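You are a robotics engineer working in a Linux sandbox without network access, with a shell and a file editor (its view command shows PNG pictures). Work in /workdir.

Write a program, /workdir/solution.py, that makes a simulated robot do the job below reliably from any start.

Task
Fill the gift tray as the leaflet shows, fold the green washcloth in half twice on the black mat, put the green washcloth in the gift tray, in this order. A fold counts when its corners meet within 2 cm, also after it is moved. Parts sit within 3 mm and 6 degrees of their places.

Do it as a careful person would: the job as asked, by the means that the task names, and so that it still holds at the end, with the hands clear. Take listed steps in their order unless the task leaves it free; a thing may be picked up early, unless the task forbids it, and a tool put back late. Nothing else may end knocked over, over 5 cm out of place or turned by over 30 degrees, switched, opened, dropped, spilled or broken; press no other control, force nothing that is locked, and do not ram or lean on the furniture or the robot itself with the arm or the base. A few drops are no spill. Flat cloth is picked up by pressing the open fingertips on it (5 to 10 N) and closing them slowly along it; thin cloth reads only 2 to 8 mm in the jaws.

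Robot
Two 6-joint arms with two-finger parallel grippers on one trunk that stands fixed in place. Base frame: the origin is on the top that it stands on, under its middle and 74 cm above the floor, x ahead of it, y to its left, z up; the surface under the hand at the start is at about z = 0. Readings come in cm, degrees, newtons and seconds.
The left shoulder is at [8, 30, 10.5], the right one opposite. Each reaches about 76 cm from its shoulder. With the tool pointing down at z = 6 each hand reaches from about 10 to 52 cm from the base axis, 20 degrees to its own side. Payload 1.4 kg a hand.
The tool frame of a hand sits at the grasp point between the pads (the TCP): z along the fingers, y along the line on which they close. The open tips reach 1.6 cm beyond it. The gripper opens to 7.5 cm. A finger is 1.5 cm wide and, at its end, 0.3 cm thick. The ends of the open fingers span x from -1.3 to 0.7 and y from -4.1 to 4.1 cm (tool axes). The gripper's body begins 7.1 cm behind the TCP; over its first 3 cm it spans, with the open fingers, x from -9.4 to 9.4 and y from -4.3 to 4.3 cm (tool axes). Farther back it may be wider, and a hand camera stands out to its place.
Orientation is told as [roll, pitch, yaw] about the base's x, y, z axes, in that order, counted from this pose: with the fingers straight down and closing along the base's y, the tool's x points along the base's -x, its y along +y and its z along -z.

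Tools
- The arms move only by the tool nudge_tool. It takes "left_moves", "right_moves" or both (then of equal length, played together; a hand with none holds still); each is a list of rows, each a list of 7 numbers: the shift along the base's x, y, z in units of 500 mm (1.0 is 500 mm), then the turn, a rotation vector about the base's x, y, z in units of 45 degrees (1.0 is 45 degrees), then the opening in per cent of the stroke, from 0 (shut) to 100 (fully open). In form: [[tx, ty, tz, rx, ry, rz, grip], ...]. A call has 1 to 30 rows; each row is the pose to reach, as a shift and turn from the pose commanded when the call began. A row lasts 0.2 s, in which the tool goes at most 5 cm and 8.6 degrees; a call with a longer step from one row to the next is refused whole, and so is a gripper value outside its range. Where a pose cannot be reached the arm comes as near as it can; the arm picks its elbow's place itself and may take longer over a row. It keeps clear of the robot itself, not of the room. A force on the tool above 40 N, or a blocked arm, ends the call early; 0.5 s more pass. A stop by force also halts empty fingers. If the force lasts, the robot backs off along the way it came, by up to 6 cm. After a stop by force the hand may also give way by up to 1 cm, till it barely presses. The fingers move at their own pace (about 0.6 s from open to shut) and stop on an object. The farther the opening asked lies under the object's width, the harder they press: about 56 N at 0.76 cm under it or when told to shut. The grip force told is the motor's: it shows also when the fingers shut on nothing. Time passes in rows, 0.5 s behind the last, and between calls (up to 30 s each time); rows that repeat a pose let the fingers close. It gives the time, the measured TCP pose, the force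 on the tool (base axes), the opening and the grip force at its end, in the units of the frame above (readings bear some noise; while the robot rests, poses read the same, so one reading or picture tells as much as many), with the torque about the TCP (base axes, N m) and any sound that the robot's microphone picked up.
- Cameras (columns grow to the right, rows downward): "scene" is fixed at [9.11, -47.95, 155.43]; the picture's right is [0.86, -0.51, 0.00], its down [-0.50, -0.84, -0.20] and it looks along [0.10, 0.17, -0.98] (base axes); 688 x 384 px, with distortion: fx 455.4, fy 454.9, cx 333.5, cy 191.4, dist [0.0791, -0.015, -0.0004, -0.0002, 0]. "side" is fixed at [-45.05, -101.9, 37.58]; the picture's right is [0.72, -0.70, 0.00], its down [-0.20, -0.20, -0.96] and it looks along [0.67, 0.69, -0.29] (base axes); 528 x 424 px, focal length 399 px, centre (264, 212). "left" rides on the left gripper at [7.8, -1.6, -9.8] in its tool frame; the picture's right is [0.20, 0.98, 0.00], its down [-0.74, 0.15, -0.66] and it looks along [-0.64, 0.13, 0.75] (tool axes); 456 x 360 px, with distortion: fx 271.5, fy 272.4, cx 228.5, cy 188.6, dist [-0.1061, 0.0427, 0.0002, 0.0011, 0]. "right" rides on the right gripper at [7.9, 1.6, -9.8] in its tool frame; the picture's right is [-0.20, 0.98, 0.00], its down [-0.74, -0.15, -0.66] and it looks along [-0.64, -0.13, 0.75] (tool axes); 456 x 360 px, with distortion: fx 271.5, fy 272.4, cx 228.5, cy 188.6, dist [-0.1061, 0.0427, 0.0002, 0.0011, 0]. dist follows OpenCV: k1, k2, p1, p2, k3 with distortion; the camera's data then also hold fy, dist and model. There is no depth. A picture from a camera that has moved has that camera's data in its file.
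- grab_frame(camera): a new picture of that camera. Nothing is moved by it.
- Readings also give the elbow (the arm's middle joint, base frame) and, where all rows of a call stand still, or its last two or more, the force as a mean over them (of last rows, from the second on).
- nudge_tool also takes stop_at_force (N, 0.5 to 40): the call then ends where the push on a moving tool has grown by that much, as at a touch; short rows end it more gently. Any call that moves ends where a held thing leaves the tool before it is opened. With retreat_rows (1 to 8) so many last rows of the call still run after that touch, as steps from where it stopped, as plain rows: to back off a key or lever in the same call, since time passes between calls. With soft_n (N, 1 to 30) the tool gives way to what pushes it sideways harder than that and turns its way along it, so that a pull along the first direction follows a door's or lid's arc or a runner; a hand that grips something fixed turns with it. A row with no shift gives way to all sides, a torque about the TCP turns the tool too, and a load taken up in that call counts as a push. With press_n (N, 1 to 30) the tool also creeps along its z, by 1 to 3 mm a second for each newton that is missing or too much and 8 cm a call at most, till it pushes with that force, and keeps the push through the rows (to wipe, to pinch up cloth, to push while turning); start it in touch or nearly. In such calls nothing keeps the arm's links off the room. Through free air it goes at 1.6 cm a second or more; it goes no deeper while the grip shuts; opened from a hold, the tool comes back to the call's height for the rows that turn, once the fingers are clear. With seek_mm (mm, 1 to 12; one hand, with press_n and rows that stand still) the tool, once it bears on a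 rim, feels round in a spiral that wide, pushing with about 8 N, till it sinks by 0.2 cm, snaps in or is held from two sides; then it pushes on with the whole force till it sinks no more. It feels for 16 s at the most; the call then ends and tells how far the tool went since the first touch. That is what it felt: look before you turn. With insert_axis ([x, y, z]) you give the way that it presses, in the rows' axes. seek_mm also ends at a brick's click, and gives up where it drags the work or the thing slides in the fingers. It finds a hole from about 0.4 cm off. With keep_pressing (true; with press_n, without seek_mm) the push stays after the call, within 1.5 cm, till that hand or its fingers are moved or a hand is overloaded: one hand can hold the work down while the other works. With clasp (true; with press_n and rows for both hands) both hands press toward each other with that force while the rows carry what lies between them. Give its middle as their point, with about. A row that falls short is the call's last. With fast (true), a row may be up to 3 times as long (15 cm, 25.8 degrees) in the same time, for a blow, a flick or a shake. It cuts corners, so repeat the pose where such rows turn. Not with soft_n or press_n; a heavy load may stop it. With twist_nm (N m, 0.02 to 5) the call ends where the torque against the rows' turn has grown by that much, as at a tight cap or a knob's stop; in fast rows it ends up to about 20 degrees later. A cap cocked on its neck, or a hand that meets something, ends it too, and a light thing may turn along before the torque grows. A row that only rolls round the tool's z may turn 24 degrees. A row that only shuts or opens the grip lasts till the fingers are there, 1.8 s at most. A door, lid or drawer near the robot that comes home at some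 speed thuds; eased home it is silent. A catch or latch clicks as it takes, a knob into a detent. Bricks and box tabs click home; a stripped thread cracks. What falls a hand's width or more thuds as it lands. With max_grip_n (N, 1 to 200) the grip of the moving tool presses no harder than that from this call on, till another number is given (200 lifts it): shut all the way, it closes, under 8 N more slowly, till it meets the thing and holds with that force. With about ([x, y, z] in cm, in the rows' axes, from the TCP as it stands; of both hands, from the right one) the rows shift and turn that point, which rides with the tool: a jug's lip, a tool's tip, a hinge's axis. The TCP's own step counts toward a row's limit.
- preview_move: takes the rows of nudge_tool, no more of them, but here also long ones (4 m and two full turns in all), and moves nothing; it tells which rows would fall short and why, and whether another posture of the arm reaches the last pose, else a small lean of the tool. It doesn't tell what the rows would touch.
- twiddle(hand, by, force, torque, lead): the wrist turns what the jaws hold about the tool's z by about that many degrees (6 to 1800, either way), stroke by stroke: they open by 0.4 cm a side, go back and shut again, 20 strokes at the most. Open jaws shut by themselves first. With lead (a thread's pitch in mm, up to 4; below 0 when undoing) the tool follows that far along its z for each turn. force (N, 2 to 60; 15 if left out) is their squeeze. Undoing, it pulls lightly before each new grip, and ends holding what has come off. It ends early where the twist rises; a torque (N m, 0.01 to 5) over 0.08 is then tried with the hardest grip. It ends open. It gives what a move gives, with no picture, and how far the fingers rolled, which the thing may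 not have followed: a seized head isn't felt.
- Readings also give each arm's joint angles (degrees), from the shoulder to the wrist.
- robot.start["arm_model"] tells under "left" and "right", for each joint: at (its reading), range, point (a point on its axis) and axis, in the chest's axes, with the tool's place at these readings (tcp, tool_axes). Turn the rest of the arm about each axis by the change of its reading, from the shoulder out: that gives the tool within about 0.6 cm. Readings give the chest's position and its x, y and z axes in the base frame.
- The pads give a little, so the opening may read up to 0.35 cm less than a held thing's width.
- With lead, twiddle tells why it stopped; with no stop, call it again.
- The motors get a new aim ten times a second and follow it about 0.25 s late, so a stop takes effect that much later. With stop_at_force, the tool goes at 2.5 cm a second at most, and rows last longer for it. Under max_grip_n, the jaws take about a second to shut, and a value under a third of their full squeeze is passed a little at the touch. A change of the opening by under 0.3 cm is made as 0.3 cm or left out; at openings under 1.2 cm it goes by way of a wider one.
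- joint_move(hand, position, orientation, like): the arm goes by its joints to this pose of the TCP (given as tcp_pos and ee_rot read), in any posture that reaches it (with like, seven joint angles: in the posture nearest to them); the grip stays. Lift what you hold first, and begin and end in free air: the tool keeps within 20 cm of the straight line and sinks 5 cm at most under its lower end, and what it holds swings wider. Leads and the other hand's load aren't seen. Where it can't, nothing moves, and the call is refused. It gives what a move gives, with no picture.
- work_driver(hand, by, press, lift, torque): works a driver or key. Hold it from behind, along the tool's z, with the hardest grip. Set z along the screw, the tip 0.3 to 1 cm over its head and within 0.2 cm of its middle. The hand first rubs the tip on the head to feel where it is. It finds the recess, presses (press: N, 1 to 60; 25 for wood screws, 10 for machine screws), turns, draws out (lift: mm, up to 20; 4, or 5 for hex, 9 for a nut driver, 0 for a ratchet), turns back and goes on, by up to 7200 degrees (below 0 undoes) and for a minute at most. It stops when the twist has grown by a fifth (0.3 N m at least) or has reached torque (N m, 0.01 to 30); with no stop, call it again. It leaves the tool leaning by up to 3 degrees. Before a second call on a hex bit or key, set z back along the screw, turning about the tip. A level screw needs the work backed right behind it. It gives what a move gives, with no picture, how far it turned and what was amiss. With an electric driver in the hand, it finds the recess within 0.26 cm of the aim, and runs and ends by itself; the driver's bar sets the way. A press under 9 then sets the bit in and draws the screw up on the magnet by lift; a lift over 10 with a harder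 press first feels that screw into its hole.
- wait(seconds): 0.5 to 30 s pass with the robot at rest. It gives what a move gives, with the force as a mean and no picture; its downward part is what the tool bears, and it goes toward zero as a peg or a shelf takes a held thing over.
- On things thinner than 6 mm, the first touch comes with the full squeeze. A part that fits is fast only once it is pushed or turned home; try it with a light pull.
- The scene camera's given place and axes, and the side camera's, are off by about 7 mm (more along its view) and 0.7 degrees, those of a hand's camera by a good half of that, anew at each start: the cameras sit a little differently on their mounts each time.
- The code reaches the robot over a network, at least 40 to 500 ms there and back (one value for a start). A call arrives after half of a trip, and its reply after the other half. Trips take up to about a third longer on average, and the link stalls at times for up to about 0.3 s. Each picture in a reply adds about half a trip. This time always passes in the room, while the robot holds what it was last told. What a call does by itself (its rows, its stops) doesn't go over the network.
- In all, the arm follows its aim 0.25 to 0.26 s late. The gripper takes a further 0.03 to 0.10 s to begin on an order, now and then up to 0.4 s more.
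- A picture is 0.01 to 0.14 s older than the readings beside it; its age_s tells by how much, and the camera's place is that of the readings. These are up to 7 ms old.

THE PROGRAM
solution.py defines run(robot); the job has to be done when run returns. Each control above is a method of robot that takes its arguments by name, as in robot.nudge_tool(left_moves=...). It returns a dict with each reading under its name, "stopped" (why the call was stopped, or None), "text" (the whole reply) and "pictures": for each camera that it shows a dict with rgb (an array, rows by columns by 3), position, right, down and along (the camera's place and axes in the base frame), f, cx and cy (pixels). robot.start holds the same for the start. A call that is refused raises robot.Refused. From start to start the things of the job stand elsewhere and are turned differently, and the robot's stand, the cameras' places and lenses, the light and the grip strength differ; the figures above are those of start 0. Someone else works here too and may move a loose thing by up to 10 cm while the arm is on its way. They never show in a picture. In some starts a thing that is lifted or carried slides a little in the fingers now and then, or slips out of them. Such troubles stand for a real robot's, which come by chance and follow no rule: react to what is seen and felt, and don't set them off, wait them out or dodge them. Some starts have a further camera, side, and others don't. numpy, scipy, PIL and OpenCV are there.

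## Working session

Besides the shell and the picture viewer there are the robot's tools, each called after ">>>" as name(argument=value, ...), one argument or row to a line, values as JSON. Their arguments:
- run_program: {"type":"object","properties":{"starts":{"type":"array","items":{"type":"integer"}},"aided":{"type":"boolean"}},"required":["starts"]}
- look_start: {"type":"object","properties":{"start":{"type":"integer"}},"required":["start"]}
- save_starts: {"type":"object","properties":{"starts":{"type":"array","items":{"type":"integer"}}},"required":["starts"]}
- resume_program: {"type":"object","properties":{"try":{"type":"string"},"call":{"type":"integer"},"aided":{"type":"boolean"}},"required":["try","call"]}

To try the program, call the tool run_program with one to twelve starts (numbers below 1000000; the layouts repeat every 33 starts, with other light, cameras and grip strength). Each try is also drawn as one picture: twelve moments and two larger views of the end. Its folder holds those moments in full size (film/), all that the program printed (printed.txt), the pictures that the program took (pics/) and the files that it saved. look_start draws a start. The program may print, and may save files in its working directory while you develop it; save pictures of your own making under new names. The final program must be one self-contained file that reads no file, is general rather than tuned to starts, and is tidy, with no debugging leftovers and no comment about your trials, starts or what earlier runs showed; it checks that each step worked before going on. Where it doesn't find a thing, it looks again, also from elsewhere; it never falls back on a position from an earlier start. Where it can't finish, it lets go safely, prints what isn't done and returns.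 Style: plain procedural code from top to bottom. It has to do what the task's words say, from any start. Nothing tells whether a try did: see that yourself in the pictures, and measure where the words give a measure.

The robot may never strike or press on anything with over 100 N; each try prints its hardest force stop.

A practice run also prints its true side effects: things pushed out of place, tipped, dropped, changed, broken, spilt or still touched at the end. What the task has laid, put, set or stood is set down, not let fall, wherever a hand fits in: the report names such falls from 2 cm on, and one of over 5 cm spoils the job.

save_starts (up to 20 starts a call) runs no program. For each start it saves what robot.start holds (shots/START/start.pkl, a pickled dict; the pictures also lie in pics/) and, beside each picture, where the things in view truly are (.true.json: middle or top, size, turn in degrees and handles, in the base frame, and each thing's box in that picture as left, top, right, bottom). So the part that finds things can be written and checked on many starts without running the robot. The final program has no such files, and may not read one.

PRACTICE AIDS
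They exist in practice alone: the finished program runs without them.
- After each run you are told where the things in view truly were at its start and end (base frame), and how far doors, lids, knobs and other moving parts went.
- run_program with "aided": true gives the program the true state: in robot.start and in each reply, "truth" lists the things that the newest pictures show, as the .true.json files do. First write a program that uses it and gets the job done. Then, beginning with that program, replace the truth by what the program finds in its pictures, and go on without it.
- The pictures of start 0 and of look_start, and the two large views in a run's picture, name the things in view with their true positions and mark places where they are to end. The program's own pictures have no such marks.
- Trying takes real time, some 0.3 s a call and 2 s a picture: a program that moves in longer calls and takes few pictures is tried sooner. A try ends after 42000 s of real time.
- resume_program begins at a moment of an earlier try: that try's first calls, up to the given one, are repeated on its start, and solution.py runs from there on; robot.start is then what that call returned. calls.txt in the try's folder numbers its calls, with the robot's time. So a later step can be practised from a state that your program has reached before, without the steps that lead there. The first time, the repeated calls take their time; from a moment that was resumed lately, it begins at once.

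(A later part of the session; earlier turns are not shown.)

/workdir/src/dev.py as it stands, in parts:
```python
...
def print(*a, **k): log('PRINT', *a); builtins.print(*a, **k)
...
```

>>> run_program(
  starts=[112,79,145,178,85,118,151,184,90,123,156,189],
  aided=true,
)

```text
start 112: the program ran to its end; ended at 439 s after 259 calls; force stops 0; side effects: none; picture: runs/022_start112/film.png
truly, at the start (base frame, cm): votive glass middle [11.4, -13.8, 1.8], turned 115.0 degrees; pink votive candle middle [21.2, -30.0, 3.4], turned 126.0 degrees; votive glass middle [27.4, -20.6, 1.8], turned 86.0 degrees; cream votive candle middle [40.4, -20.9, 3.4], turned -73.0 degrees; votive glass middle [54.9, -22.4, 1.8], turned 16.0 degrees; purple votive candle middle [33.2, -41.9, 3.4], turned 178.0 degrees; votive glass middle [31.2, -30.9, 1.8], turned 52.0 degrees; blue votive candle middle [22.0, -37.7, 3.4], turned 178.0 degrees; green washcloth middle [29.9, 31.4, 0.6], its own corners [[14.9, 45.6, 0.6], [15.6, 17.5, 0.6], [44.0, 17.7, 0.6], [43.3, 45.8, 0.6]], 100% lying open; black mat top [29.8, 31.5, 0.3], turned -90.0 degrees; gift tray top [28.8, 1.6, 0.6], turned -90.0 degrees; leaflet middle [56.3, 6.6, 13.3], turned -91.0 degrees; gift tray middle [28.8, -2.0, 1.4], turned -90.0 degrees; waxed wick middle [72.0, -30.7, 6.5], turned 90.0 degrees; waxed wick middle [72.0, -25.9, 6.5], turned 90.0 degrees; waxed wick middle [72.0, -35.5, 6.5], turned 90.0 degrees
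truly, at the end (base frame, cm): votive glass middle [25.9, -12.2, 3.4], turned 78.0 degrees; pink votive candle middle [19.7, -12.4, 5.5], turned 146.0 degrees; votive glass middle [19.8, -12.3, 3.4], turned 17.0 degrees; cream votive candle middle [25.9, -12.3, 5.5], turned -88.0 degrees; votive glass middle [31.7, -12.3, 3.4], turned 7.0 degrees; purple votive candle middle [31.6, -12.3, 5.5], turned -158.0 degrees; votive glass middle [37.8, -12.3, 3.4], turned 53.0 degrees; blue votive candle middle [37.8, -12.2, 5.5], turned -150.0 degrees; green washcloth middle [29.2, 3.0, 2.1], its own corners [[23.9, -4.7, 3.4], [24.5, -4.0, 0.9], [24.4, -4.8, 1.1], [23.8, -5.0, 1.6]], 25% lying open; black mat top [29.8, 31.5, 0.3], turned -90.0 degrees; gift tray top [28.8, 1.6, 0.6], turned -90.0 degrees; gift tray middle [28.8, -2.0, 1.4], turned -90.0 degrees; leaflet middle [56.3, 6.6, 13.3], turned -91.0 degrees; waxed wick middle [72.0, -30.7, 6.5], turned 90.0 degrees; waxed wick middle [72.0, -25.9, 6.5], turned 90.0 degrees; waxed wick middle [72.0, -35.5, 6.5], turned 90.0 degrees
truly, parts that move: power button slides from 0 (shut) to 1 (open) mm: -0 at the start, -0 to -0 on the way, -0 at the end; unit button slides from 0 (shut) to 1 (open) mm: -0 at the start, -0 to -0 on the way, -0 at the end; hold button slides from 0 (shut) to 1 (open) mm: -0 at the start, -0 to -0 on the way, -0 at the end
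Done: the tray is filled and the folded washcloth lies in it.

start 79: the program ran to its end; ended at 461 s after 280 calls; force stops 0; side effects: none; picture: runs/022_start79/film.png
truly, at the start (base frame, cm): votive glass middle [11.4, -13.8, 1.8], turned 115.0 degrees; pink votive candle middle [21.2, -30.0, 3.4], turned 126.0 degrees; votive glass middle [27.4, -20.6, 1.8], turned 86.0 degrees; cream votive candle middle [40.4, -20.9, 3.4], turned -73.0 degrees; votive glass middle [54.9, -22.4, 1.8], turned 16.0 degrees; purple votive candle middle [33.2, -41.9, 3.4], turned 178.0 degrees; votive glass middle [31.2, -30.9, 1.8], turned 52.0 degrees; blue votive candle middle [22.0, -37.7, 3.4], turned 178.0 degrees; green washcloth middle [29.9, 31.4, 0.6], its own corners [[14.9, 45.6, 0.6], [15.6, 17.5, 0.6], [44.0, 17.7, 0.6], [43.3, 45.8, 0.6]], 100% lying open; black mat top [29.8, 31.5, 0.3], turned -90.0 degrees; gift tray top [28.8, 1.6, 0.6], turned -90.0 degrees; leaflet middle [56.3, 6.6, 13.3], turned -91.0 degrees; gift tray middle [28.8, -2.0, 1.4], turned -90.0 degrees; waxed wick middle [72.0, -30.7, 6.5], turned 90.0 degrees; waxed wick middle [72.0, -25.9, 6.5], turned 90.0 degrees; waxed wick middle [72.0, -35.5, 6.5], turned 90.0 degrees
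truly, at the end (base frame, cm): votive glass middle [31.8, -12.6, 3.4], turned 64.0 degrees; pink votive candle middle [19.7, -12.8, 5.5], turned 141.0 degrees; votive glass middle [19.8, -12.7, 3.4], turned 13.0 degrees; cream votive candle middle [25.7, -12.7, 5.5], turned -82.0 degrees; votive glass middle [25.8, -12.6, 3.4], turned 7.0 degrees; purple votive candle middle [31.7, -12.5, 5.5], turned -158.0 degrees; votive glass middle [37.8, -12.5, 3.4], turned 55.0 degrees; blue votive candle middle [37.7, -12.5, 5.5], turned -156.0 degrees; green washcloth middle [29.4, 2.7, 2.1], its own corners [[23.5, -4.3, 3.6], [24.0, -4.5, 0.9], [23.3, -4.3, 1.7], [23.8, -5.0, 2.1]], 25% lying open; black mat top [29.8, 31.5, 0.3], turned -90.0 degrees; gift tray top [28.8, 1.3, 0.6], turned -90.0 degrees; gift tray middle [28.8, -2.3, 1.4], turned -90.0 degrees; leaflet middle [56.3, 6.6, 13.3], turned -91.0 degrees; waxed wick middle [72.0, -30.7, 6.5], turned 90.0 degrees; waxed wick middle [72.0, -25.9, 6.5], turned 90.0 degrees; waxed wick middle [72.0, -35.5, 6.5], turned 90.0 degrees
truly, parts that move: power button slides from 0 (shut) to 1 (open) mm: -0 at the start, -0 to -0 on the way, -0 at the end; unit button slides from 0 (shut) to 1 (open) mm: -0 at the start, -0 to -0 on the way, -0 at the end; hold button slides from 0 (shut) to 1 (open) mm: -0 at the start, -0 to -0 on the way, -0 at the end
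Done: the tray is filled and the folded washcloth lies in it.

start 145: the program ran to its end; ended at 399 s after 237 calls; force stops 0; side effects: none; picture: runs/022_start145/film.png
truly, at the start (base frame, cm): votive glass middle [11.4, -13.8, 1.8], turned 115.0 degrees; pink votive candle middle [21.2, -30.0, 3.4], turned 126.0 degrees; votive glass middle [27.4, -20.6, 1.8], turned 86.0 degrees; cream votive candle middle [40.4, -20.9, 3.4], turned -73.0 degrees; votive glass middle [54.9, -22.4, 1.8], turned 16.0 degrees; purple votive candle middle [33.2, -41.9, 3.4], turned 178.0 degrees; votive glass middle [31.2, -30.9, 1.8], turned 52.0 degrees; blue votive candle middle [22.0, -37.7, 3.4], turned 178.0 degrees; green washcloth middle [29.9, 31.4, 0.6], its own corners [[14.9, 45.6, 0.6], [15.6, 17.5, 0.6], [44.0, 17.7, 0.6], [43.3, 45.8, 0.6]], 100% lying open; black mat top [29.8, 31.5, 0.3], turned -90.0 degrees; gift tray top [28.8, 1.6, 0.6], turned -90.0 degrees; leaflet middle [56.3, 6.6, 13.3], turned -91.0 degrees; gift tray middle [28.8, -2.0, 1.4], turned -90.0 degrees; waxed wick middle [72.0, -30.7, 6.5], turned 90.0 degrees; waxed wick middle [72.0, -25.9, 6.5], turned 90.0 degrees; waxed wick middle [72.0, -35.5, 6.5], turned 90.0 degrees
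truly, at the end (base frame, cm): votive glass middle [31.7, -12.7, 3.4], turned 43.0 degrees; pink votive candle middle [19.7, -12.9, 5.5], turned 142.0 degrees; votive glass middle [19.7, -12.8, 3.4], turned 8.0 degrees; cream votive candle middle [25.8, -12.6, 5.5], turned -107.0 degrees; votive glass middle [25.8, -12.6, 3.4], turned 7.0 degrees; purple votive candle middle [31.6, -12.6, 5.5], turned -137.0 degrees; votive glass middle [37.7, -12.6, 3.4], turned 55.0 degrees; blue votive candle middle [37.7, -12.6, 5.5], turned -157.0 degrees; green washcloth middle [29.4, 3.1, 2.2], its own corners [[23.7, -4.3, 3.2], [25.3, -3.8, 0.9], [24.0, -4.5, 1.2], [24.0, -4.8, 1.8]], 26% lying open; black mat top [29.8, 31.5, 0.3], turned -90.0 degrees; gift tray top [28.6, 1.2, 0.6], turned -89.0 degrees; gift tray middle [28.7, -2.4, 1.4], turned -89.0 degrees; leaflet middle [56.3, 6.6, 13.3], turned -91.0 degrees; waxed wick middle [72.0, -30.7, 6.5], turned 90.0 degrees; waxed wick middle [72.0, -25.9, 6.5], turned 90.0 degrees; waxed wick middle [72.0, -35.5, 6.5], turned 90.0 degrees
truly, parts that move: power button slides from 0 (shut) to 1 (open) mm: -0 at the start, -0 to -0 on the way, -0 at the end; unit button slides from 0 (shut) to 1 (open) mm: -0 at the start, -0 to -0 on the way, -0 at the end; hold button slides from 0 (shut) to 1 (open) mm: -0 at the start, -0 to -0 on the way, -0 at the end
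Done: the tray is filled and the folded washcloth lies in it.

start 178: the program ran to its end; ended at 454 s after 236 calls; force stops 0; side effects: none; picture: runs/022_start178/film.png
truly, at the start (base frame, cm): votive glass middle [11.4, -13.8, 1.8], turned 115.0 degrees; pink votive candle middle [21.2, -30.0, 3.4], turned 126.0 degrees; votive glass middle [27.4, -20.6, 1.8], turned 86.0 degrees; cream votive candle middle [40.4, -20.9, 3.4], turned -73.0 degrees; votive glass middle [54.9, -22.4, 1.8], turned 16.0 degrees; purple votive candle middle [33.2, -41.9, 3.4], turned 178.0 degrees; votive glass middle [31.2, -30.9, 1.8], turned 52.0 degrees; blue votive candle middle [22.0, -37.7, 3.4], turned 178.0 degrees; green washcloth middle [29.9, 31.4, 0.6], its own corners [[14.9, 45.6, 0.6], [15.6, 17.5, 0.6], [44.0, 17.7, 0.6], [43.3, 45.8, 0.6]], 100% lying open; black mat top [29.8, 31.5, 0.3], turned -90.0 degrees; gift tray top [28.8, 1.6, 0.6], turned -90.0 degrees; leaflet middle [56.3, 6.6, 13.3], turned -91.0 degrees; gift tray middle [28.8, -2.0, 1.4], turned -90.0 degrees; waxed wick middle [72.0, -30.7, 6.5], turned 90.0 degrees; waxed wick middle [72.0, -25.9, 6.5], turned 90.0 degrees; waxed wick middle [72.0, -35.5, 6.5], turned 90.0 degrees
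truly, at the end (base frame, cm): votive glass middle [31.7, -12.4, 3.4], turned 32.0 degrees; pink votive candle middle [19.7, -12.3, 5.5], turned 146.0 degrees; votive glass middle [19.7, -12.3, 3.4], turned 13.0 degrees; cream votive candle middle [25.8, -12.4, 5.5], turned -88.0 degrees; votive glass middle [25.8, -12.3, 3.4], turned 7.0 degrees; purple votive candle middle [31.7, -12.4, 5.5], turned -158.0 degrees; votive glass middle [37.8, -12.3, 3.4], turned 53.0 degrees; blue votive candle middle [37.7, -12.3, 5.5], turned -157.0 degrees; green washcloth middle [29.4, 3.6, 2.3], its own corners [[23.6, -3.8, 4.2], [25.1, -2.3, 0.9], [23.7, -3.7, 2.0], [23.7, -4.1, 2.7]], 25% lying open; black mat top [29.8, 31.5, 0.3], turned -90.0 degrees; gift tray top [28.8, 1.6, 0.6], turned -90.0 degrees; gift tray middle [28.8, -2.0, 1.4], turned -90.0 degrees; leaflet middle [56.3, 6.6, 13.3], turned -91.0 degrees; waxed wick middle [72.0, -30.7, 6.5], turned 90.0 degrees; waxed wick middle [72.0, -25.9, 6.5], turned 90.0 degrees; waxed wick middle [72.0, -35.5, 6.5], turned 90.0 degrees
truly, parts that move: power button slides from 0 (shut) to 1 (open) mm: -0 at the start, -0 to -0 on the way, -0 at the end; unit button slides from 0 (shut) to 1 (open) mm: -0 at the start, -0 to -0 on the way, -0 at the end; hold button slides from 0 (shut) to 1 (open) mm: -0 at the start, -0 to -0 on the way, -0 at the end
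Done: the tray is filled and the folded washcloth lies in it.

start 85: the program ran to its end; ended at 642 s after 295 calls; force stops 0; side effects: none; picture: runs/022_start85/film.png
truly, at the start (base frame, cm): votive glass middle [35.7, -24.2, 1.8], turned 9.0 degrees; pink votive candle middle [19.0, -39.6, 3.4], turned 53.0 degrees; votive glass middle [44.7, -40.7, 1.8], turned -91.0 degrees; cream votive candle middle [49.3, -26.6, 3.4], turned 111.0 degrees; votive glass middle [24.9, -22.3, 1.8], turned 18.0 degrees; purple votive candle middle [16.7, -24.6, 3.4], turned 151.0 degrees; votive glass middle [11.7, -13.1, 1.8], turned 172.0 degrees; blue votive candle middle [-4.0, -13.9, 3.4], turned -118.0 degrees; green washcloth middle [29.9, 31.4, 0.6], its own corners [[14.9, 45.6, 0.6], [15.6, 17.5, 0.6], [44.0, 17.7, 0.6], [43.3, 45.8, 0.6]], 100% lying open; black mat top [29.8, 31.5, 0.3], turned -90.0 degrees; gift tray top [28.8, 1.6, 0.6], turned -90.0 degrees; gift tray middle [28.8, -2.0, 1.4], turned -90.0 degrees; leaflet middle [56.7, 5.0, 13.3], turned -90.0 degrees; waxed wick middle [72.0, -30.7, 6.5], turned 90.0 degrees; waxed wick middle [72.0, -25.9, 6.5], turned 90.0 degrees; waxed wick middle [72.0, -35.5, 6.5], turned 90.0 degrees
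truly, at the end (base frame, cm): votive glass middle [37.9, -12.3, 3.4], turned -3.0 degrees; pink votive candle middle [19.7, -12.3, 5.5], turned 103.0 degrees; votive glass middle [25.9, -12.3, 3.4], turned -81.0 degrees; cream votive candle middle [25.8, -12.3, 5.5], turned 106.0 degrees; votive glass middle [31.8, -12.3, 3.4], turned -8.0 degrees; purple votive candle middle [31.9, -12.2, 5.5], turned 153.0 degrees; votive glass middle [19.8, -12.3, 3.4], turned 141.0 degrees; blue votive candle middle [37.8, -12.2, 5.5], turned 107.0 degrees; green washcloth middle [29.7, 3.5, 2.2], its own corners [[24.2, -3.9, 3.3], [25.2, -3.6, 0.9], [24.1, -3.9, 1.3], [23.8, -4.2, 1.8]], 25% lying open; black mat top [29.8, 31.5, 0.3], turned -90.0 degrees; gift tray top [28.8, 1.6, 0.6], turned -90.0 degrees; leaflet middle [56.7, 5.0, 13.3], turned -90.0 degrees; gift tray middle [28.8, -2.0, 1.4], turned -90.0 degrees; waxed wick middle [72.0, -30.7, 6.5], turned 90.0 degrees; waxed wick middle [72.0, -25.9, 6.5], turned 90.0 degrees; waxed wick middle [72.0, -35.5, 6.5], turned 90.0 degrees
truly, parts that move: power button slides from 0 (shut) to 1 (open) mm: -0 at the start, -0 to -0 on the way, -0 at the end; unit button slides from 0 (shut) to 1 (open) mm: -0 at the start, -0 to -0 on the way, -0 at the end; hold button slides from 0 (shut) to 1 (open) mm: -0 at the start, -0 to -0 on the way, -0 at the end
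Done: the tray is filled and the folded washcloth lies in it.

start 118: the program ran to its end; ended at 515 s after 268 calls; force stops 0; side effects: none; picture: runs/022_start118/film.png
truly, at the start (base frame, cm): votive glass middle [35.7, -24.2, 1.8], turned 9.0 degrees; pink votive candle middle [19.0, -39.6, 3.4], turned 53.0 degrees; votive glass middle [44.7, -40.7, 1.8], turned -91.0 degrees; cream votive candle middle [49.3, -26.6, 3.4], turned 111.0 degrees; votive glass middle [24.9, -22.3, 1.8], turned 18.0 degrees; purple votive candle middle [16.7, -24.6, 3.4], turned 151.0 degrees; votive glass middle [11.7, -13.1, 1.8], turned 172.0 degrees; blue votive candle middle [-4.0, -13.9, 3.4], turned -118.0 degrees; green washcloth middle [29.9, 31.4, 0.6], its own corners [[14.9, 45.6, 0.6], [15.6, 17.5, 0.6], [44.0, 17.7, 0.6], [43.3, 45.8, 0.6]], 100% lying open; black mat top [29.8, 31.5, 0.3], turned -90.0 degrees; gift tray top [28.8, 1.6, 0.6], turned -90.0 degrees; gift tray middle [28.8, -2.0, 1.4], turned -90.0 degrees; leaflet middle [56.7, 5.0, 13.3], turned -90.0 degrees; waxed wick middle [72.0, -30.7, 6.5], turned 90.0 degrees; waxed wick middle [72.0, -25.9, 6.5], turned 90.0 degrees; waxed wick middle [72.0, -35.5, 6.5], turned 90.0 degrees
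truly, at the end (base frame, cm): votive glass middle [37.8, -12.2, 3.4], turned -2.0 degrees; pink votive candle middle [19.9, -12.3, 5.5], turned 97.0 degrees; votive glass middle [31.8, -12.2, 3.4], turned -76.0 degrees; cream votive candle middle [25.9, -12.4, 5.5], turned 106.0 degrees; votive glass middle [25.8, -12.3, 3.4], turned -5.0 degrees; purple votive candle middle [31.8, -12.2, 5.5], turned 154.0 degrees; votive glass middle [19.8, -12.3, 3.4], turned 146.0 degrees; blue votive candle middle [37.8, -12.2, 5.5], turned 107.0 degrees; green washcloth middle [29.7, 3.5, 2.2], its own corners [[23.9, -4.1, 3.0], [27.3, -3.4, 0.9], [23.9, -3.9, 1.0], [24.1, -4.8, 1.3]], 26% lying open; black mat top [29.8, 31.5, 0.3], turned -90.0 degrees; gift tray top [28.8, 1.6, 0.6], turned -90.0 degrees; leaflet middle [56.7, 5.0, 13.3], turned -90.0 degrees; gift tray middle [28.8, -2.0, 1.4], turned -90.0 degrees; waxed wick middle [72.0, -30.7, 6.5], turned 90.0 degrees; waxed wick middle [72.0, -25.9, 6.5], turned 90.0 degrees; waxed wick middle [72.0, -35.5, 6.5], turned 90.0 degrees
truly, parts that move: power button slides from 0 (shut) to 1 (open) mm: -0 at the start, -0 to -0 on the way, -0 at the end; unit button slides from 0 (shut) to 1 (open) mm: -0 at the start, -0 to -0 on the way, -0 at the end; hold button slides from 0 (shut) to 1 (open) mm: -0 at the start, -0 to -0 on the way, -0 at the end; dial turns from 0 (shut) to 355 (open) degrees: 0 at the start, 0 to 0 on the way, 0 at the end
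Done: the tray is filled and the folded washcloth lies in it.

start 151: the program ran to its end; ended at 490 s after 262 calls; force stops 0; side effects: none; picture: runs/022_start151/film.png
truly, at the start (base frame, cm): votive glass middle [35.7, -24.2, 1.8], turned 9.0 degrees; pink votive candle middle [19.0, -39.6, 3.4], turned 53.0 degrees; votive glass middle [44.7, -40.7, 1.8], turned -91.0 degrees; cream votive candle middle [49.3, -26.6, 3.4], turned 111.0 degrees; votive glass middle [24.9, -22.3, 1.8], turned 18.0 degrees; purple votive candle middle [16.7, -24.6, 3.4], turned 151.0 degrees; votive glass middle [11.7, -13.1, 1.8], turned 172.0 degrees; blue votive candle middle [-4.0, -13.9, 3.4], turned -118.0 degrees; green washcloth middle [29.9, 31.4, 0.6], its own corners [[14.9, 45.6, 0.6], [15.6, 17.5, 0.6], [44.0, 17.7, 0.6], [43.3, 45.8, 0.6]], 100% lying open; black mat top [29.8, 31.5, 0.3], turned -90.0 degrees; gift tray top [28.8, 1.6, 0.6], turned -90.0 degrees; gift tray middle [28.8, -2.0, 1.4], turned -90.0 degrees; leaflet middle [56.7, 5.0, 13.3], turned -90.0 degrees; waxed wick middle [72.0, -30.7, 6.5], turned 90.0 degrees; waxed wick middle [72.0, -25.9, 6.5], turned 90.0 degrees; waxed wick middle [72.0, -35.5, 6.5], turned 90.0 degrees
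truly, at the end (base frame, cm): votive glass middle [31.7, -12.3, 3.4], turned -2.0 degrees; pink votive candle middle [20.0, -12.2, 5.5], turned 92.0 degrees; votive glass middle [37.8, -12.3, 3.4], turned -75.0 degrees; cream votive candle middle [25.8, -12.3, 5.5], turned 107.0 degrees; votive glass middle [25.8, -12.2, 3.4], turned -2.0 degrees; purple votive candle middle [31.8, -12.3, 5.5], turned 156.0 degrees; votive glass middle [19.9, -12.3, 3.4], turned 142.0 degrees; blue votive candle middle [37.8, -12.2, 5.5], turned 106.0 degrees; green washcloth middle [29.2, 3.2, 1.9], its own corners [[23.0, -2.8, 3.5], [23.8, -4.2, 0.9], [24.1, -5.1, 1.2], [23.2, -4.0, 2.0]], 28% lying open; black mat top [29.8, 31.5, 0.3], turned -90.0 degrees; gift tray top [28.8, 1.6, 0.6], turned -90.0 degrees; gift tray middle [28.8, -2.0, 1.4], turned -90.0 degrees; leaflet middle [56.7, 5.0, 13.3], turned -90.0 degrees; waxed wick middle [72.0, -30.7, 6.5], turned 90.0 degrees; waxed wick middle [72.0, -25.9, 6.5], turned 90.0 degrees; waxed wick middle [72.0, -35.5, 6.5], turned 90.0 degrees
truly, parts that move: power button slides from 0 (shut) to 1 (open) mm: -0 at the start, -0 to -0 on the way, -0 at the end; unit button slides from 0 (shut) to 1 (open) mm: -0 at the start, -0 to -0 on the way, -0 at the end; hold button slides from 0 (shut) to 1 (open) mm: -0 at the start, -0 to -0 on the way, -0 at the end
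Done: the tray is filled and the folded washcloth lies in it.

start 184: the program ran to its end; ended at 587 s after 296 calls; force stops 0; side effects: none; picture: runs/022_start184/film.png
truly, at the start (base frame, cm): votive glass middle [35.7, -24.2, 1.8], turned 9.0 degrees; pink votive candle middle [19.0, -39.6, 3.4], turned 53.0 degrees; votive glass middle [44.7, -40.7, 1.8], turned -91.0 degrees; cream votive candle middle [49.3, -26.6, 3.4], turned 111.0 degrees; votive glass middle [24.9, -22.3, 1.8], turned 18.0 degrees; purple votive candle middle [16.7, -24.6, 3.4], turned 151.0 degrees; votive glass middle [11.7, -13.1, 1.8], turned 172.0 degrees; blue votive candle middle [-4.0, -13.9, 3.4], turned -118.0 degrees; green washcloth middle [29.9, 31.4, 0.6], its own corners [[14.9, 45.6, 0.6], [15.6, 17.5, 0.6], [44.0, 17.7, 0.6], [43.3, 45.8, 0.6]], 100% lying open; black mat top [29.8, 31.5, 0.3], turned -90.0 degrees; gift tray top [28.8, 1.6, 0.6], turned -90.0 degrees; gift tray middle [28.8, -2.0, 1.4], turned -90.0 degrees; leaflet middle [56.7, 5.0, 13.3], turned -90.0 degrees; waxed wick middle [72.0, -30.7, 6.5], turned 90.0 degrees; waxed wick middle [72.0, -25.9, 6.5], turned 90.0 degrees; waxed wick middle [72.0, -35.5, 6.5], turned 90.0 degrees
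truly, at the end (base frame, cm): votive glass middle [37.8, -12.2, 3.4], turned -3.0 degrees; pink votive candle middle [20.0, -12.2, 5.5], turned 97.0 degrees; votive glass middle [31.8, -12.3, 3.4], turned -76.0 degrees; cream votive candle middle [25.9, -12.2, 5.5], turned 106.0 degrees; votive glass middle [25.8, -12.2, 3.4], turned -5.0 degrees; purple votive candle middle [31.8, -12.2, 5.5], turned 156.0 degrees; votive glass middle [19.8, -12.2, 3.4], turned 142.0 degrees; blue votive candle middle [37.9, -12.2, 5.5], turned 103.0 degrees; green washcloth middle [29.2, 3.9, 2.3], its own corners [[23.9, -4.0, 3.0], [25.1, -3.2, 0.9], [24.0, -3.3, 1.5], [24.2, -4.6, 1.7]], 25% lying open; black mat top [29.8, 31.5, 0.3], turned -90.0 degrees; gift tray top [28.8, 1.6, 0.6], turned -90.0 degrees; gift tray middle [28.8, -2.0, 1.4], turned -90.0 degrees; leaflet middle [56.7, 5.0, 13.3], turned -90.0 degrees; waxed wick middle [72.0, -30.7, 6.5], turned 90.0 degrees; waxed wick middle [72.0, -25.9, 6.5], turned 90.0 degrees; waxed wick middle [72.0, -35.5, 6.5], turned 90.0 degrees
truly, parts that move: power button slides from 0 (shut) to 1 (open) mm: -0 at the start, -0 to -0 on the way, -0 at the end; unit button slides from 0 (shut) to 1 (open) mm: -0 at the start, -0 to -0 on the way, -0 at the end; hold button slides from 0 (shut) to 1 (open) mm: -0 at the start, -0 to -0 on the way, -0 at the end
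Done: the tray is filled and the folded washcloth lies in it.

start 90: the program ran to its end; ended at 541 s after 262 calls; force stops 0; side effects: none; picture: runs/022_start90/film.png
truly, at the start (base frame, cm): votive glass middle [41.0, -30.2, 1.8], turned -65.0 degrees; pink votive candle middle [24.4, -38.7, 3.4], turned -125.0 degrees; votive glass middle [58.9, -28.3, 1.8], turned 29.0 degrees; cream votive candle middle [9.3, -12.8, 3.4], turned 41.0 degrees; votive glass middle [33.8, -42.2, 1.8], turned 137.0 degrees; purple votive candle middle [50.1, -20.2, 3.4], turned 82.0 degrees; votive glass middle [41.8, -22.2, 1.8], turned 89.0 degrees; blue votive candle middle [26.7, -23.9, 3.4], turned -41.0 degrees; green washcloth middle [30.2, 30.5, 0.6], its own corners [[15.0, 44.4, 0.6], [16.2, 16.3, 0.6], [44.5, 17.1, 0.6], [43.4, 45.2, 0.6]], 100% lying open; black mat top [29.8, 31.5, 0.3], turned -90.0 degrees; gift tray top [28.8, 1.6, 0.6], turned -90.0 degrees; gift tray middle [28.8, -2.0, 1.4], turned -90.0 degrees; leaflet middle [56.7, 5.0, 13.3], turned -90.0 degrees; waxed wick middle [72.0, -30.7, 6.5], turned 90.0 degrees; waxed wick middle [72.0, -25.9, 6.5], turned 90.0 degrees; waxed wick middle [72.0, -35.5, 6.5], turned 90.0 degrees
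truly, at the end (base frame, cm): votive glass middle [25.8, -12.3, 3.4], turned -58.0 degrees; pink votive candle middle [19.7, -12.4, 5.5], turned -100.0 degrees; votive glass middle [19.8, -12.4, 3.4], turned 27.0 degrees; cream votive candle middle [25.8, -12.5, 5.5], turned -35.0 degrees; votive glass middle [37.7, -12.2, 3.4], turned 163.0 degrees; purple votive candle middle [31.8, -12.4, 5.5], turned 39.0 degrees; votive glass middle [31.8, -12.4, 3.4], turned 72.0 degrees; blue votive candle middle [37.7, -12.2, 5.5], turned -56.0 degrees; green washcloth middle [29.4, 3.1, 2.0], its own corners [[24.1, -4.1, 3.8], [23.7, -4.1, 0.9], [23.8, -3.8, 1.7], [23.9, -4.9, 1.9]], 25% lying open; black mat top [29.8, 31.5, 0.3], turned -90.0 degrees; gift tray top [28.8, 1.6, 0.6], turned -90.0 degrees; gift tray middle [28.8, -2.0, 1.4], turned -90.0 degrees; leaflet middle [56.7, 5.0, 13.3], turned -90.0 degrees; waxed wick middle [72.0, -30.7, 6.5], turned 90.0 degrees; waxed wick middle [72.0, -25.9, 6.5], turned 90.0 degrees; waxed wick middle [72.0, -35.5, 6.5], turned 90.0 degrees
truly, parts that move: power button slides from 0 (shut) to 1 (open) mm: -0 at the start, -0 to -0 on the way, -0 at the end; unit button slides from 0 (shut) to 1 (open) mm: -0 at the start, -0 to -0 on the way, -0 at the end; hold button slides from 0 (shut) to 1 (open) mm: -0 at the start, -0 to -0 on the way, -0 at the end
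Done: the tray is filled and the folded washcloth lies in it.

start 123: the program ran to its end; ended at 492 s after 287 calls; force stops 0; side effects: none; picture: runs/022_start123/film.png
truly, at the start (base frame, cm): votive glass middle [41.0, -30.2, 1.8], turned -65.0 degrees; pink votive candle middle [24.4, -38.7, 3.4], turned -125.0 degrees; votive glass middle [58.9, -28.3, 1.8], turned 29.0 degrees; cream votive candle middle [9.3, -12.8, 3.4], turned 41.0 degrees; votive glass middle [33.8, -42.2, 1.8], turned 137.0 degrees; purple votive candle middle [50.1, -20.2, 3.4], turned 82.0 degrees; votive glass middle [41.8, -22.2, 1.8], turned 89.0 degrees; blue votive candle middle [26.7, -23.9, 3.4], turned -41.0 degrees; green washcloth middle [30.2, 30.5, 0.6], its own corners [[15.0, 44.4, 0.6], [16.2, 16.3, 0.6], [44.5, 17.1, 0.6], [43.4, 45.2, 0.6]], 100% lying open; black mat top [29.8, 31.5, 0.3], turned -90.0 degrees; gift tray top [28.8, 1.6, 0.6], turned -90.0 degrees; gift tray middle [28.8, -2.0, 1.4], turned -90.0 degrees; leaflet middle [56.7, 5.0, 13.3], turned -90.0 degrees; waxed wick middle [72.0, -30.7, 6.5], turned 90.0 degrees; waxed wick middle [72.0, -25.9, 6.5], turned 90.0 degrees; waxed wick middle [72.0, -35.5, 6.5], turned 90.0 degrees
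truly, at the end (base frame, cm): votive glass middle [37.8, -12.3, 3.4], turned -65.0 degrees; pink votive candle middle [19.6, -12.4, 5.5], turned -100.0 degrees; votive glass middle [19.7, -12.4, 3.4], turned 26.0 degrees; cream votive candle middle [25.8, -12.4, 5.5], turned -37.0 degrees; votive glass middle [25.8, -12.4, 3.4], turned 162.0 degrees; purple votive candle middle [31.8, -12.3, 5.5], turned 38.0 degrees; votive glass middle [31.8, -12.3, 3.4], turned 76.0 degrees; blue votive candle middle [37.7, -12.3, 5.5], turned -57.0 degrees; green washcloth middle [29.7, 3.1, 1.9], its own corners [[23.5, -4.2, 3.6], [23.5, -3.6, 0.9], [23.4, -3.5, 1.6], [23.8, -4.5, 1.8]], 26% lying open; black mat top [29.8, 31.5, 0.3], turned -90.0 degrees; gift tray top [28.8, 1.6, 0.6], turned -90.0 degrees; gift tray middle [28.8, -2.0, 1.4], turned -90.0 degrees; leaflet middle [56.8, 5.1, 13.3], turned -90.0 degrees; waxed wick middle [72.0, -30.7, 6.5], turned 90.0 degrees; waxed wick middle [72.0, -25.9, 6.5], turned 90.0 degrees; waxed wick middle [72.0, -35.5, 6.5], turned 90.0 degrees
truly, parts that move: power button slides from 0 (shut) to 1 (open) mm: -0 at the start, -0 to -0 on the way, -0 at the end; unit button slides from 0 (shut) to 1 (open) mm: -0 at the start, -0 to -0 on the way, -0 at the end; hold button slides from 0 (shut) to 1 (open) mm: -0 at the start, -0 to -0 on the way, -0 at the end
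Done: the tray is filled and the folded washcloth lies in it.

start 156: the program ran to its end; ended at 519 s after 299 calls; force stops 0; side effects: none; picture: runs/022_start156/film.png
truly, at the start (base frame, cm): votive glass middle [41.0, -30.2, 1.8], turned -65.0 degrees; pink votive candle middle [24.4, -38.7, 3.4], turned -125.0 degrees; votive glass middle [58.9, -28.3, 1.8], turned 29.0 degrees; cream votive candle middle [9.3, -12.8, 3.4], turned 41.0 degrees; votive glass middle [33.8, -42.2, 1.8], turned 137.0 degrees; purple votive candle middle [50.1, -20.2, 3.4], turned 82.0 degrees; votive glass middle [41.8, -22.2, 1.8], turned 89.0 degrees; blue votive candle middle [26.7, -23.9, 3.4], turned -41.0 degrees; green washcloth middle [30.2, 30.5, 0.6], its own corners [[15.0, 44.4, 0.6], [16.2, 16.3, 0.6], [44.5, 17.1, 0.6], [43.4, 45.2, 0.6]], 100% lying open; black mat top [29.8, 31.5, 0.3], turned -90.0 degrees; gift tray top [28.8, 1.6, 0.6], turned -90.0 degrees; gift tray middle [28.8, -2.0, 1.4], turned -90.0 degrees; leaflet middle [56.7, 5.0, 13.3], turned -90.0 degrees; waxed wick middle [72.0, -30.7, 6.5], turned 90.0 degrees; waxed wick middle [72.0, -25.9, 6.5], turned 90.0 degrees; waxed wick middle [72.0, -35.5, 6.5], turned 90.0 degrees
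truly, at the end (base frame, cm): votive glass middle [37.7, -12.2, 3.4], turned -59.0 degrees; pink votive candle middle [19.6, -12.3, 5.5], turned -100.0 degrees; votive glass middle [19.7, -12.3, 3.4], turned 35.0 degrees; cream votive candle middle [25.7, -12.4, 5.5], turned -36.0 degrees; votive glass middle [25.7, -12.3, 3.4], turned 161.0 degrees; purple votive candle middle [31.6, -12.3, 5.5], turned 38.0 degrees; votive glass middle [31.7, -12.3, 3.4], turned 77.0 degrees; blue votive candle middle [37.7, -12.2, 5.5], turned -57.0 degrees; green washcloth middle [29.3, 3.5, 2.1], its own corners [[24.0, -4.1, 3.2], [24.5, -3.6, 0.9], [23.6, -4.1, 1.3], [24.1, -4.6, 1.8]], 26% lying open; black mat top [29.8, 31.5, 0.3], turned -90.0 degrees; gift tray top [28.8, 1.6, 0.6], turned -90.0 degrees; gift tray middle [28.8, -2.0, 1.4], turned -90.0 degrees; leaflet middle [56.7, 5.0, 13.3], turned -90.0 degrees; waxed wick middle [72.0, -30.7, 6.5], turned 90.0 degrees; waxed wick middle [72.0, -25.9, 6.5], turned 90.0 degrees; waxed wick middle [72.0, -35.5, 6.5], turned 90.0 degrees
truly, parts that move: power button slides from 0 (shut) to 1 (open) mm: -0 at the start, -0 to -0 on the way, -0 at the end; unit button slides from 0 (shut) to 1 (open) mm: -0 at the start, -0 to -0 on the way, -0 at the end; hold button slides from 0 (shut) to 1 (open) mm: -0 at the start, -0 to -0 on the way, -0 at the end
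Done: the tray is filled and the folded washcloth lies in it.

start 189: the program ran to its end; ended at 450 s after 258 calls; force stops 0; side effects: none; picture: runs/022_start189/film.png
truly, at the start (base frame, cm): votive glass middle [41.0, -30.2, 1.8], turned -65.0 degrees; pink votive candle middle [24.4, -38.7, 3.4], turned -125.0 degrees; votive glass middle [58.9, -28.3, 1.8], turned 29.0 degrees; cream votive candle middle [9.3, -12.8, 3.4], turned 41.0 degrees; votive glass middle [33.8, -42.2, 1.8], turned 137.0 degrees; purple votive candle middle [50.1, -20.2, 3.4], turned 82.0 degrees; votive glass middle [41.8, -22.2, 1.8], turned 89.0 degrees; blue votive candle middle [26.7, -23.9, 3.4], turned -41.0 degrees; green washcloth middle [30.2, 30.5, 0.6], its own corners [[15.0, 44.4, 0.6], [16.2, 16.3, 0.6], [44.5, 17.1, 0.6], [43.4, 45.2, 0.6]], 100% lying open; black mat top [29.8, 31.5, 0.3], turned -90.0 degrees; gift tray top [28.8, 1.6, 0.6], turned -90.0 degrees; gift tray middle [28.8, -2.0, 1.4], turned -90.0 degrees; leaflet middle [56.7, 5.0, 13.3], turned -90.0 degrees; waxed wick middle [72.0, -30.7, 6.5], turned 90.0 degrees; waxed wick middle [72.0, -25.9, 6.5], turned 90.0 degrees; waxed wick middle [72.0, -35.5, 6.5], turned 90.0 degrees
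truly, at the end (base frame, cm): votive glass middle [25.8, -12.4, 3.4], turned -62.0 degrees; pink votive candle middle [19.9, -12.4, 5.5], turned -79.0 degrees; votive glass middle [19.8, -12.4, 3.4], turned 28.0 degrees; cream votive candle middle [25.8, -12.5, 5.5], turned -35.0 degrees; votive glass middle [37.7, -12.3, 3.4], turned 163.0 degrees; purple votive candle middle [31.7, -12.4, 5.5], turned 78.0 degrees; votive glass middle [31.8, -12.3, 3.4], turned 67.0 degrees; blue votive candle middle [37.6, -12.3, 5.5], turned -57.0 degrees; green washcloth middle [29.1, 3.1, 1.8], its own corners [[23.7, -3.9, 3.3], [23.6, -4.3, 0.9], [23.6, -3.9, 1.6], [23.6, -5.1, 1.6]], 27% lying open; black mat top [29.8, 31.5, 0.3], turned -90.0 degrees; gift tray top [28.8, 1.6, 0.6], turned -90.0 degrees; gift tray middle [28.8, -2.0, 1.4], turned -90.0 degrees; leaflet middle [56.8, 5.1, 13.3], turned -90.0 degrees; waxed wick middle [72.0, -30.7, 6.5], turned 90.0 degrees; waxed wick middle [72.0, -25.9, 6.5], turned 90.0 degrees; waxed wick middle [72.0, -35.5, 6.5], turned 90.0 degrees
truly, parts that move: power button slides from 0 (shut) to 1 (open) mm: -0 at the start, -0 to -0 on the way, -0 at the end; unit button slides from 0 (shut) to 1 (open) mm: -0 at the start, -0 to -0 on the way, -0 at the end; hold button slides from 0 (shut) to 1 (open) mm: -0 at the start, -0 to -0 on the way, -0 at the end
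Done: the tray is filled and the folded washcloth lies in it.
```

```bash
cd /workdir && python3 sm.py 022 c | cut -c1-200; cat > sm3.py <<'E'
# sm3.py RUN: corner offsets (0,2,3 relative to 1) at each cloth stage
import sys,re,glob,numpy as np
f=lambda a:' '.join('%4.1f'%x for x in np.ravel(a))
for d in sorted(glob.glob('runs/%s_*'%sys.argv[1]),key=lambda d:int(d.split('start')[1].split('_')[0])):
    if len(sys.argv)>2 and d.split('start')[1] not in sys.argv[2:]: continue
    print(d.split('start')[1]); on=False
    for l in open(d+'/out.txt'):
        if l.startswith('SEEN 4'): on=True
        if not on: continue
        w=l.split()[0]
        if w in('hover','touch','pinched','VARIANT'): print('   ',l.strip()[:150])
        if w in('SEEN','held','aloft','laid','opened') and 'TRUE' in l:
            c=np.array(eval(l.split('TRUE')[1].split('f1')[0]))
            print('    %-6s c1 %s |'%(w,f(c[1])),' | '.join(f(c[k]-c[1]) for k in(2,3,0)),'=',l.split('all')[1].strip(), l.split('TRUE')[0][len(w):].strip() if w in('laid','aloft') else '')
E
python3 sm3.py 022 178 118 151 145 90 112
```

```text
79 g0.52/0.26 g0.75/0.58 F1(-0.2 -0.8|-0.6 0.6) g0.84 [0.1 0.4|-0.7 0.4|-0.2 -0.6]=1.1 g1.13 [-0.5 0.2|-0.7 0.2|-0.2 -0.5]=0.9 PRINT Done: the tray is filled and the folded washcloth lies in it.
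85 g0.5/0.62 F1(-0.7 -1.6|-0.7 0.1) g0.88 [0.0 0.1|-0.6 0.0|-1.1 -0.6]=1.3 g1.1 [-1.0 -0.3|-1.1 -0.3|-1.4 -0.6]=1.5 PRINT Done: the tray is filled and the folded washcloth lies in it.
90 g0.4/0.6 F1(-0.3 -1.4|0.9 0.6) g0.75 [0.9 0.8|0.4 0.5|0.1 -0.4]=1.4 g1.18 [0.4 0.0|0.1 0.3|0.2 -0.8]=1.1 PRINT Done: the tray is filled and the folded washcloth lies in it.
112 g0.35/0.7 F1(-0.6 -1.5|0.1 0.3) g0.55 F1(-1.2 -1.3|0.2 0.1) g0.88 [0.5 -0.1|0.1 -0.3|-0.4 -0.6]=1.0 g1.1 [-0.6 -0.7|-0.1 -0.8|-0.7 -1.0]=1.2 PRINT Done: the tray is filled and the folded washcloth
118 g0.36/0.76 F1(-0.1 -1.0|-2.9 0.4) g0.81 [-2.4 0.2|-2.9 0.2|-2.8 -0.6]=2.9 g1.06 [-3.4 -0.7|-3.4 -0.5|-3.2 -1.4]=3.5 PRINT Done: the tray is filled and the folded washcloth lies in it.
123 g0.36/0.26 g0.38/0.58 F1(0.4 -0.9|0.2 0.4) g0.84 [0.4 -0.1|0.0 0.2|0.2 -0.7]=0.9 g1.2 [0.0 -0.6|-0.1 0.1|0.3 -0.9]=1.1 PRINT Done: the tray is filled and the folded washcloth lies in it.
145 g0.57/0.66 F1(-0.4 -1.1|-0.6 0.3) g0.84 [-0.5 0.4|-0.7 0.0|-1.0 -0.2]=1.0 g1.12 [-1.6 -0.5|-1.3 -0.7|-1.3 -1.0]=1.7 PRINT Done: the tray is filled and the folded washcloth lies in it.
151 g0.37/0.61 F1(-0.3 -1.6|0.0 0.5) g0.77 [-0.2 1.3|0.3 -0.4|-0.3 0.4]=1.8 g1.06 [-0.8 1.4|0.3 -0.9|-0.6 0.2]=2.5 PRINT Done: the tray is filled and the folded washcloth lies in it.
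156 g0.38/0.26 g0.75/0.7 F1(0.0 -0.8|-0.3 0.1) g0.7 [0.4 -0.2|-0.4 -0.2|-0.1 -1.0]=1.0 g1.13 [-0.5 -0.5|-0.9 -0.5|-0.4 -1.0]=1.1 PRINT Done: the tray is filled and the folded washcloth lies in it.
178 g0.52/0.7 F1(-0.4 -1.4|-0.4 0.0) g0.84 [0.0 0.1|-0.4 -0.6|-0.4 -0.8]=1.0 g1.07 [-1.5 -1.5|-1.4 -1.4|-1.4 -1.8]=2.3 PRINT Done: the tray is filled and the folded washcloth lies in it.
184 g0.35/0.46 F1(-0.4 -1.3|-0.7 0.0) g0.6 [-0.2 -0.2|-0.7 0.1|-0.5 -1.4]=1.5 g1.23 [-1.2 -0.8|-1.1 -0.1|-0.9 -1.4]=1.7 PRINT Done: the tray is filled and the folded washcloth lies in it.
189 g0.38/0.35 F1(0.1 -0.9|0.4 0.4) g0.82 [0.2 0.8|0.2 0.4|0.0 -0.5]=1.3 g1.18 [0.1 0.4|0.0 0.4|0.0 -0.8]=1.2 PRINT Done: the tray is filled and the folded washcloth lies in it.
90
    SEEN   c1 16.7 16.3  0.6 |  0.4  0.5  0.6 |  0.1 -0.4  1.0 |  0.9  0.8  2.5 = 1.4 
    hover left lean 6 6 False off -0.05 open 5.65 reg 0.84 106
    touch [-0.13  0.13  0.42]
    pinched (array([ 0.25, -0.74,  1.37]), 1.18)
    held   c1 17.5 19.3  0.9 |  0.0  0.0  1.2 |  0.2 -0.8  1.3 | -0.2  0.3  3.9 = 1.2 
    aloft  c1 23.8  7.6  6.8 |  0.0 -0.1  1.2 | -0.2 -0.7  1.7 | -0.2  0.4  4.2 = 1.1 1.12
    laid   c1 24.0 -0.6  1.6 |  0.1  0.1  1.2 | -0.2 -0.4  1.8 | -0.1  1.1  4.1 = 1.5 [-0.16  0.65  0.67] 1.1
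    opened c1 23.6 -3.9  0.9 |  0.1  0.4  1.0 |  0.1 -0.6  1.3 |  0.0  1.5  3.7 = 2.1 
    SEEN   c1 23.7 -4.1  0.9 |  0.1  0.3  0.8 |  0.2 -0.8  1.0 |  0.4  0.0  2.9 = 1.1 
112
    SEEN   c1 16.6 17.4  0.6 |  0.1 -0.3  0.6 | -0.4 -0.6  1.0 |  0.5 -0.1  3.1 = 1.0 
    hover left lean 6 6 False off 0.15 open 6.15 reg 0.95 100
    touch [-0.14  0.12  0.36]
    pinched (array([ 0.2 , -0.59,  1.4 ]), 1.1)
    held   c1 17.0 20.8  1.3 |  0.0 -0.2  1.1 | -0.5 -1.2  1.5 | -0.7 -0.5  4.1 = 1.3 
    aloft  c1 23.6  7.7  7.3 |  0.1 -0.1  1.1 | -0.5 -1.0  1.6 | -0.6 -0.1  4.1 = 1.1 1.09
    laid   c1 23.9  0.1  2.0 |  0.0  0.1  1.1 | -0.6 -0.7  1.8 | -0.6  0.6  4.1 = 1.3 [-0.27  0.91  0.67] 1.08
    opened c1 24.3 -3.6  0.9 | -0.4 -0.7  0.3 | -1.0 -0.8  0.9 | -1.1  0.4  3.3 = 1.3 
    SEEN   c1 24.5 -4.0  0.9 | -0.1 -0.8  0.2 | -0.7 -1.0  0.7 | -0.6 -0.7  2.5 = 1.2 
118
    SEEN   c1 17.9 17.3  0.6 | -2.9  0.2  0.2 | -2.8 -0.6  0.9 | -2.4  0.2  2.4 = 2.9 
    hover left lean 6 6 False off 0.05 open 6.15 reg 0.98 118
    touch [-0.02 -0.    0.37]
    pinched (array([ 0.33, -1.  ,  1.1 ]), 1.06)
    held   c1 18.2 20.7  1.0 | -2.4 -1.3  0.6 | -2.6 -1.5  1.2 | -3.0 -0.6  3.8 = 3.1 
    aloft  c1 25.8  8.3  7.6 | -2.4 -1.1  0.8 | -2.7 -1.2  1.3 | -2.9 -0.2  3.9 = 3.0 1.01
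    laid   c1 26.2  0.3  1.9 | -2.5 -0.8  1.0 | -2.8 -0.8  1.5 | -2.9  0.7  3.8 = 3.0 [-0.06  0.92  0.58] 1.01
    opened c1 27.2 -3.3  0.9 | -3.5 -0.4  0.5 | -3.5 -1.1  1.0 | -4.0  0.6  3.0 = 4.0 
    SEEN   c1 27.3 -3.4  0.9 | -3.4 -0.5  0.1 | -3.2 -1.4  0.4 | -3.4 -0.7  2.1 = 3.5 
145
    SEEN   c1 16.6 17.5  0.6 | -0.7  0.0  0.4 | -1.0 -0.2  1.0 | -0.5  0.4  2.9 = 1.0 
    hover left lean 6 6 True off 0.17 open 6.50 reg 0.97 109
    touch [-0.13  0.03  0.31]
    pinched (array([ 0.16, -1.02,  1.15]), 1.12)
    held   c1 16.9 21.1  1.2 | -0.5 -1.4  1.1 | -1.0 -1.6  3.5 | -1.1 -0.3  3.9 = 1.9 
    aloft  c1 23.9  7.7  7.8 | -0.5 -1.2  1.2 | -0.9 -1.2  3.7 | -1.0  0.1  3.9 = 1.5 1.08
    laid   c1 24.4 -0.3  2.2 | -0.5 -1.1  1.5 | -0.8 -0.6  3.9 | -0.9  0.7  3.7 = 1.8 [0.01 0.5  0.43] 1.06
    opened c1 25.1 -3.6  0.9 | -1.4 -0.7  0.6 | -1.5 -0.8  1.3 | -2.0  0.8  3.5 = 2.2 
    SEEN   c1 25.3 -3.8  0.9 | -1.3 -0.7  0.3 | -1.3 -1.0  0.9 | -1.6 -0.5  2.3 = 1.7 
151
    SEEN   c1 16.9 17.3  0.6 |  0.3 -0.4  0.6 | -0.3  0.4  1.0 | -0.2  1.3  2.1 = 1.8 
    hover left lean 6 6 False off -0.29 open 6.35 reg 1.00 127
    touch [-0.09 -0.    0.37]
    pinched (array([ 0.26, -0.49,  1.35]), 1.06)
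    held   c1 17.8 20.8  1.1 |  0.1 -0.3  1.3 | -0.9 -0.3  3.3 | -0.6  0.8  3.7 = 1.3 
    aloft  c1 23.7  7.1  7.6 |  0.2 -0.1  1.3 | -0.7  0.2  3.3 | -0.2  1.5  3.6 = 1.6 1.02
    laid   c1 24.0 -0.5  2.2 |  0.1  0.2  1.2 | -0.7  0.7  3.3 |  0.0  2.3  3.2 = 2.3 [-0.03  0.93  0.55] 1.02
    opened c1 23.6 -4.0  0.9 |  0.3 -0.9  0.3 | -0.6  0.4  1.7 | -0.4  2.4  3.3 = 3.4 
    SEEN   c1 23.8 -4.2  0.9 |  0.3 -0.9  0.3 | -0.6  0.2  1.1 | -0.8  1.4  2.6 = 2.5 
178
    SEEN   c1 16.6 17.4  0.6 | -0.4 -0.6  0.5 | -0.4 -0.8  1.1 |  0.0  0.1  2.9 = 1.0 
    hover left lean 6 6 False off 0.15 open 5.95 reg 0.98 122
    touch [-0.1   0.07  0.38]
    pinched (array([ 0.05, -0.95,  1.04]), 1.07)
    held   c1 17.4 19.7  1.4 | -0.6 -1.0  1.0 | -1.2 -0.9  3.2 | -1.2  0.1  3.6 = 1.5 
    aloft  c1 24.4  7.2  8.1 | -0.6 -0.8  1.1 | -1.3 -0.6  3.3 | -1.1  0.6  3.6 = 1.5 1.04
    laid   c1 24.8 -0.2  2.8 | -0.7 -0.6  1.0 | -1.4  0.0  3.1 | -1.2  1.1  3.2 = 1.8 [-0.12  1.01  0.64] 1.01
    opened c1 24.6 -1.8  0.9 | -1.3 -0.9  2.1 | -1.3 -0.8  3.2 | -1.4  0.4  4.2 = 1.6 
    SEEN   c1 25.1 -2.3  0.9 | -1.4 -1.4  1.1 | -1.4 -1.8  1.8 | -1.5 -1.5  3.3 = 2.3 
```

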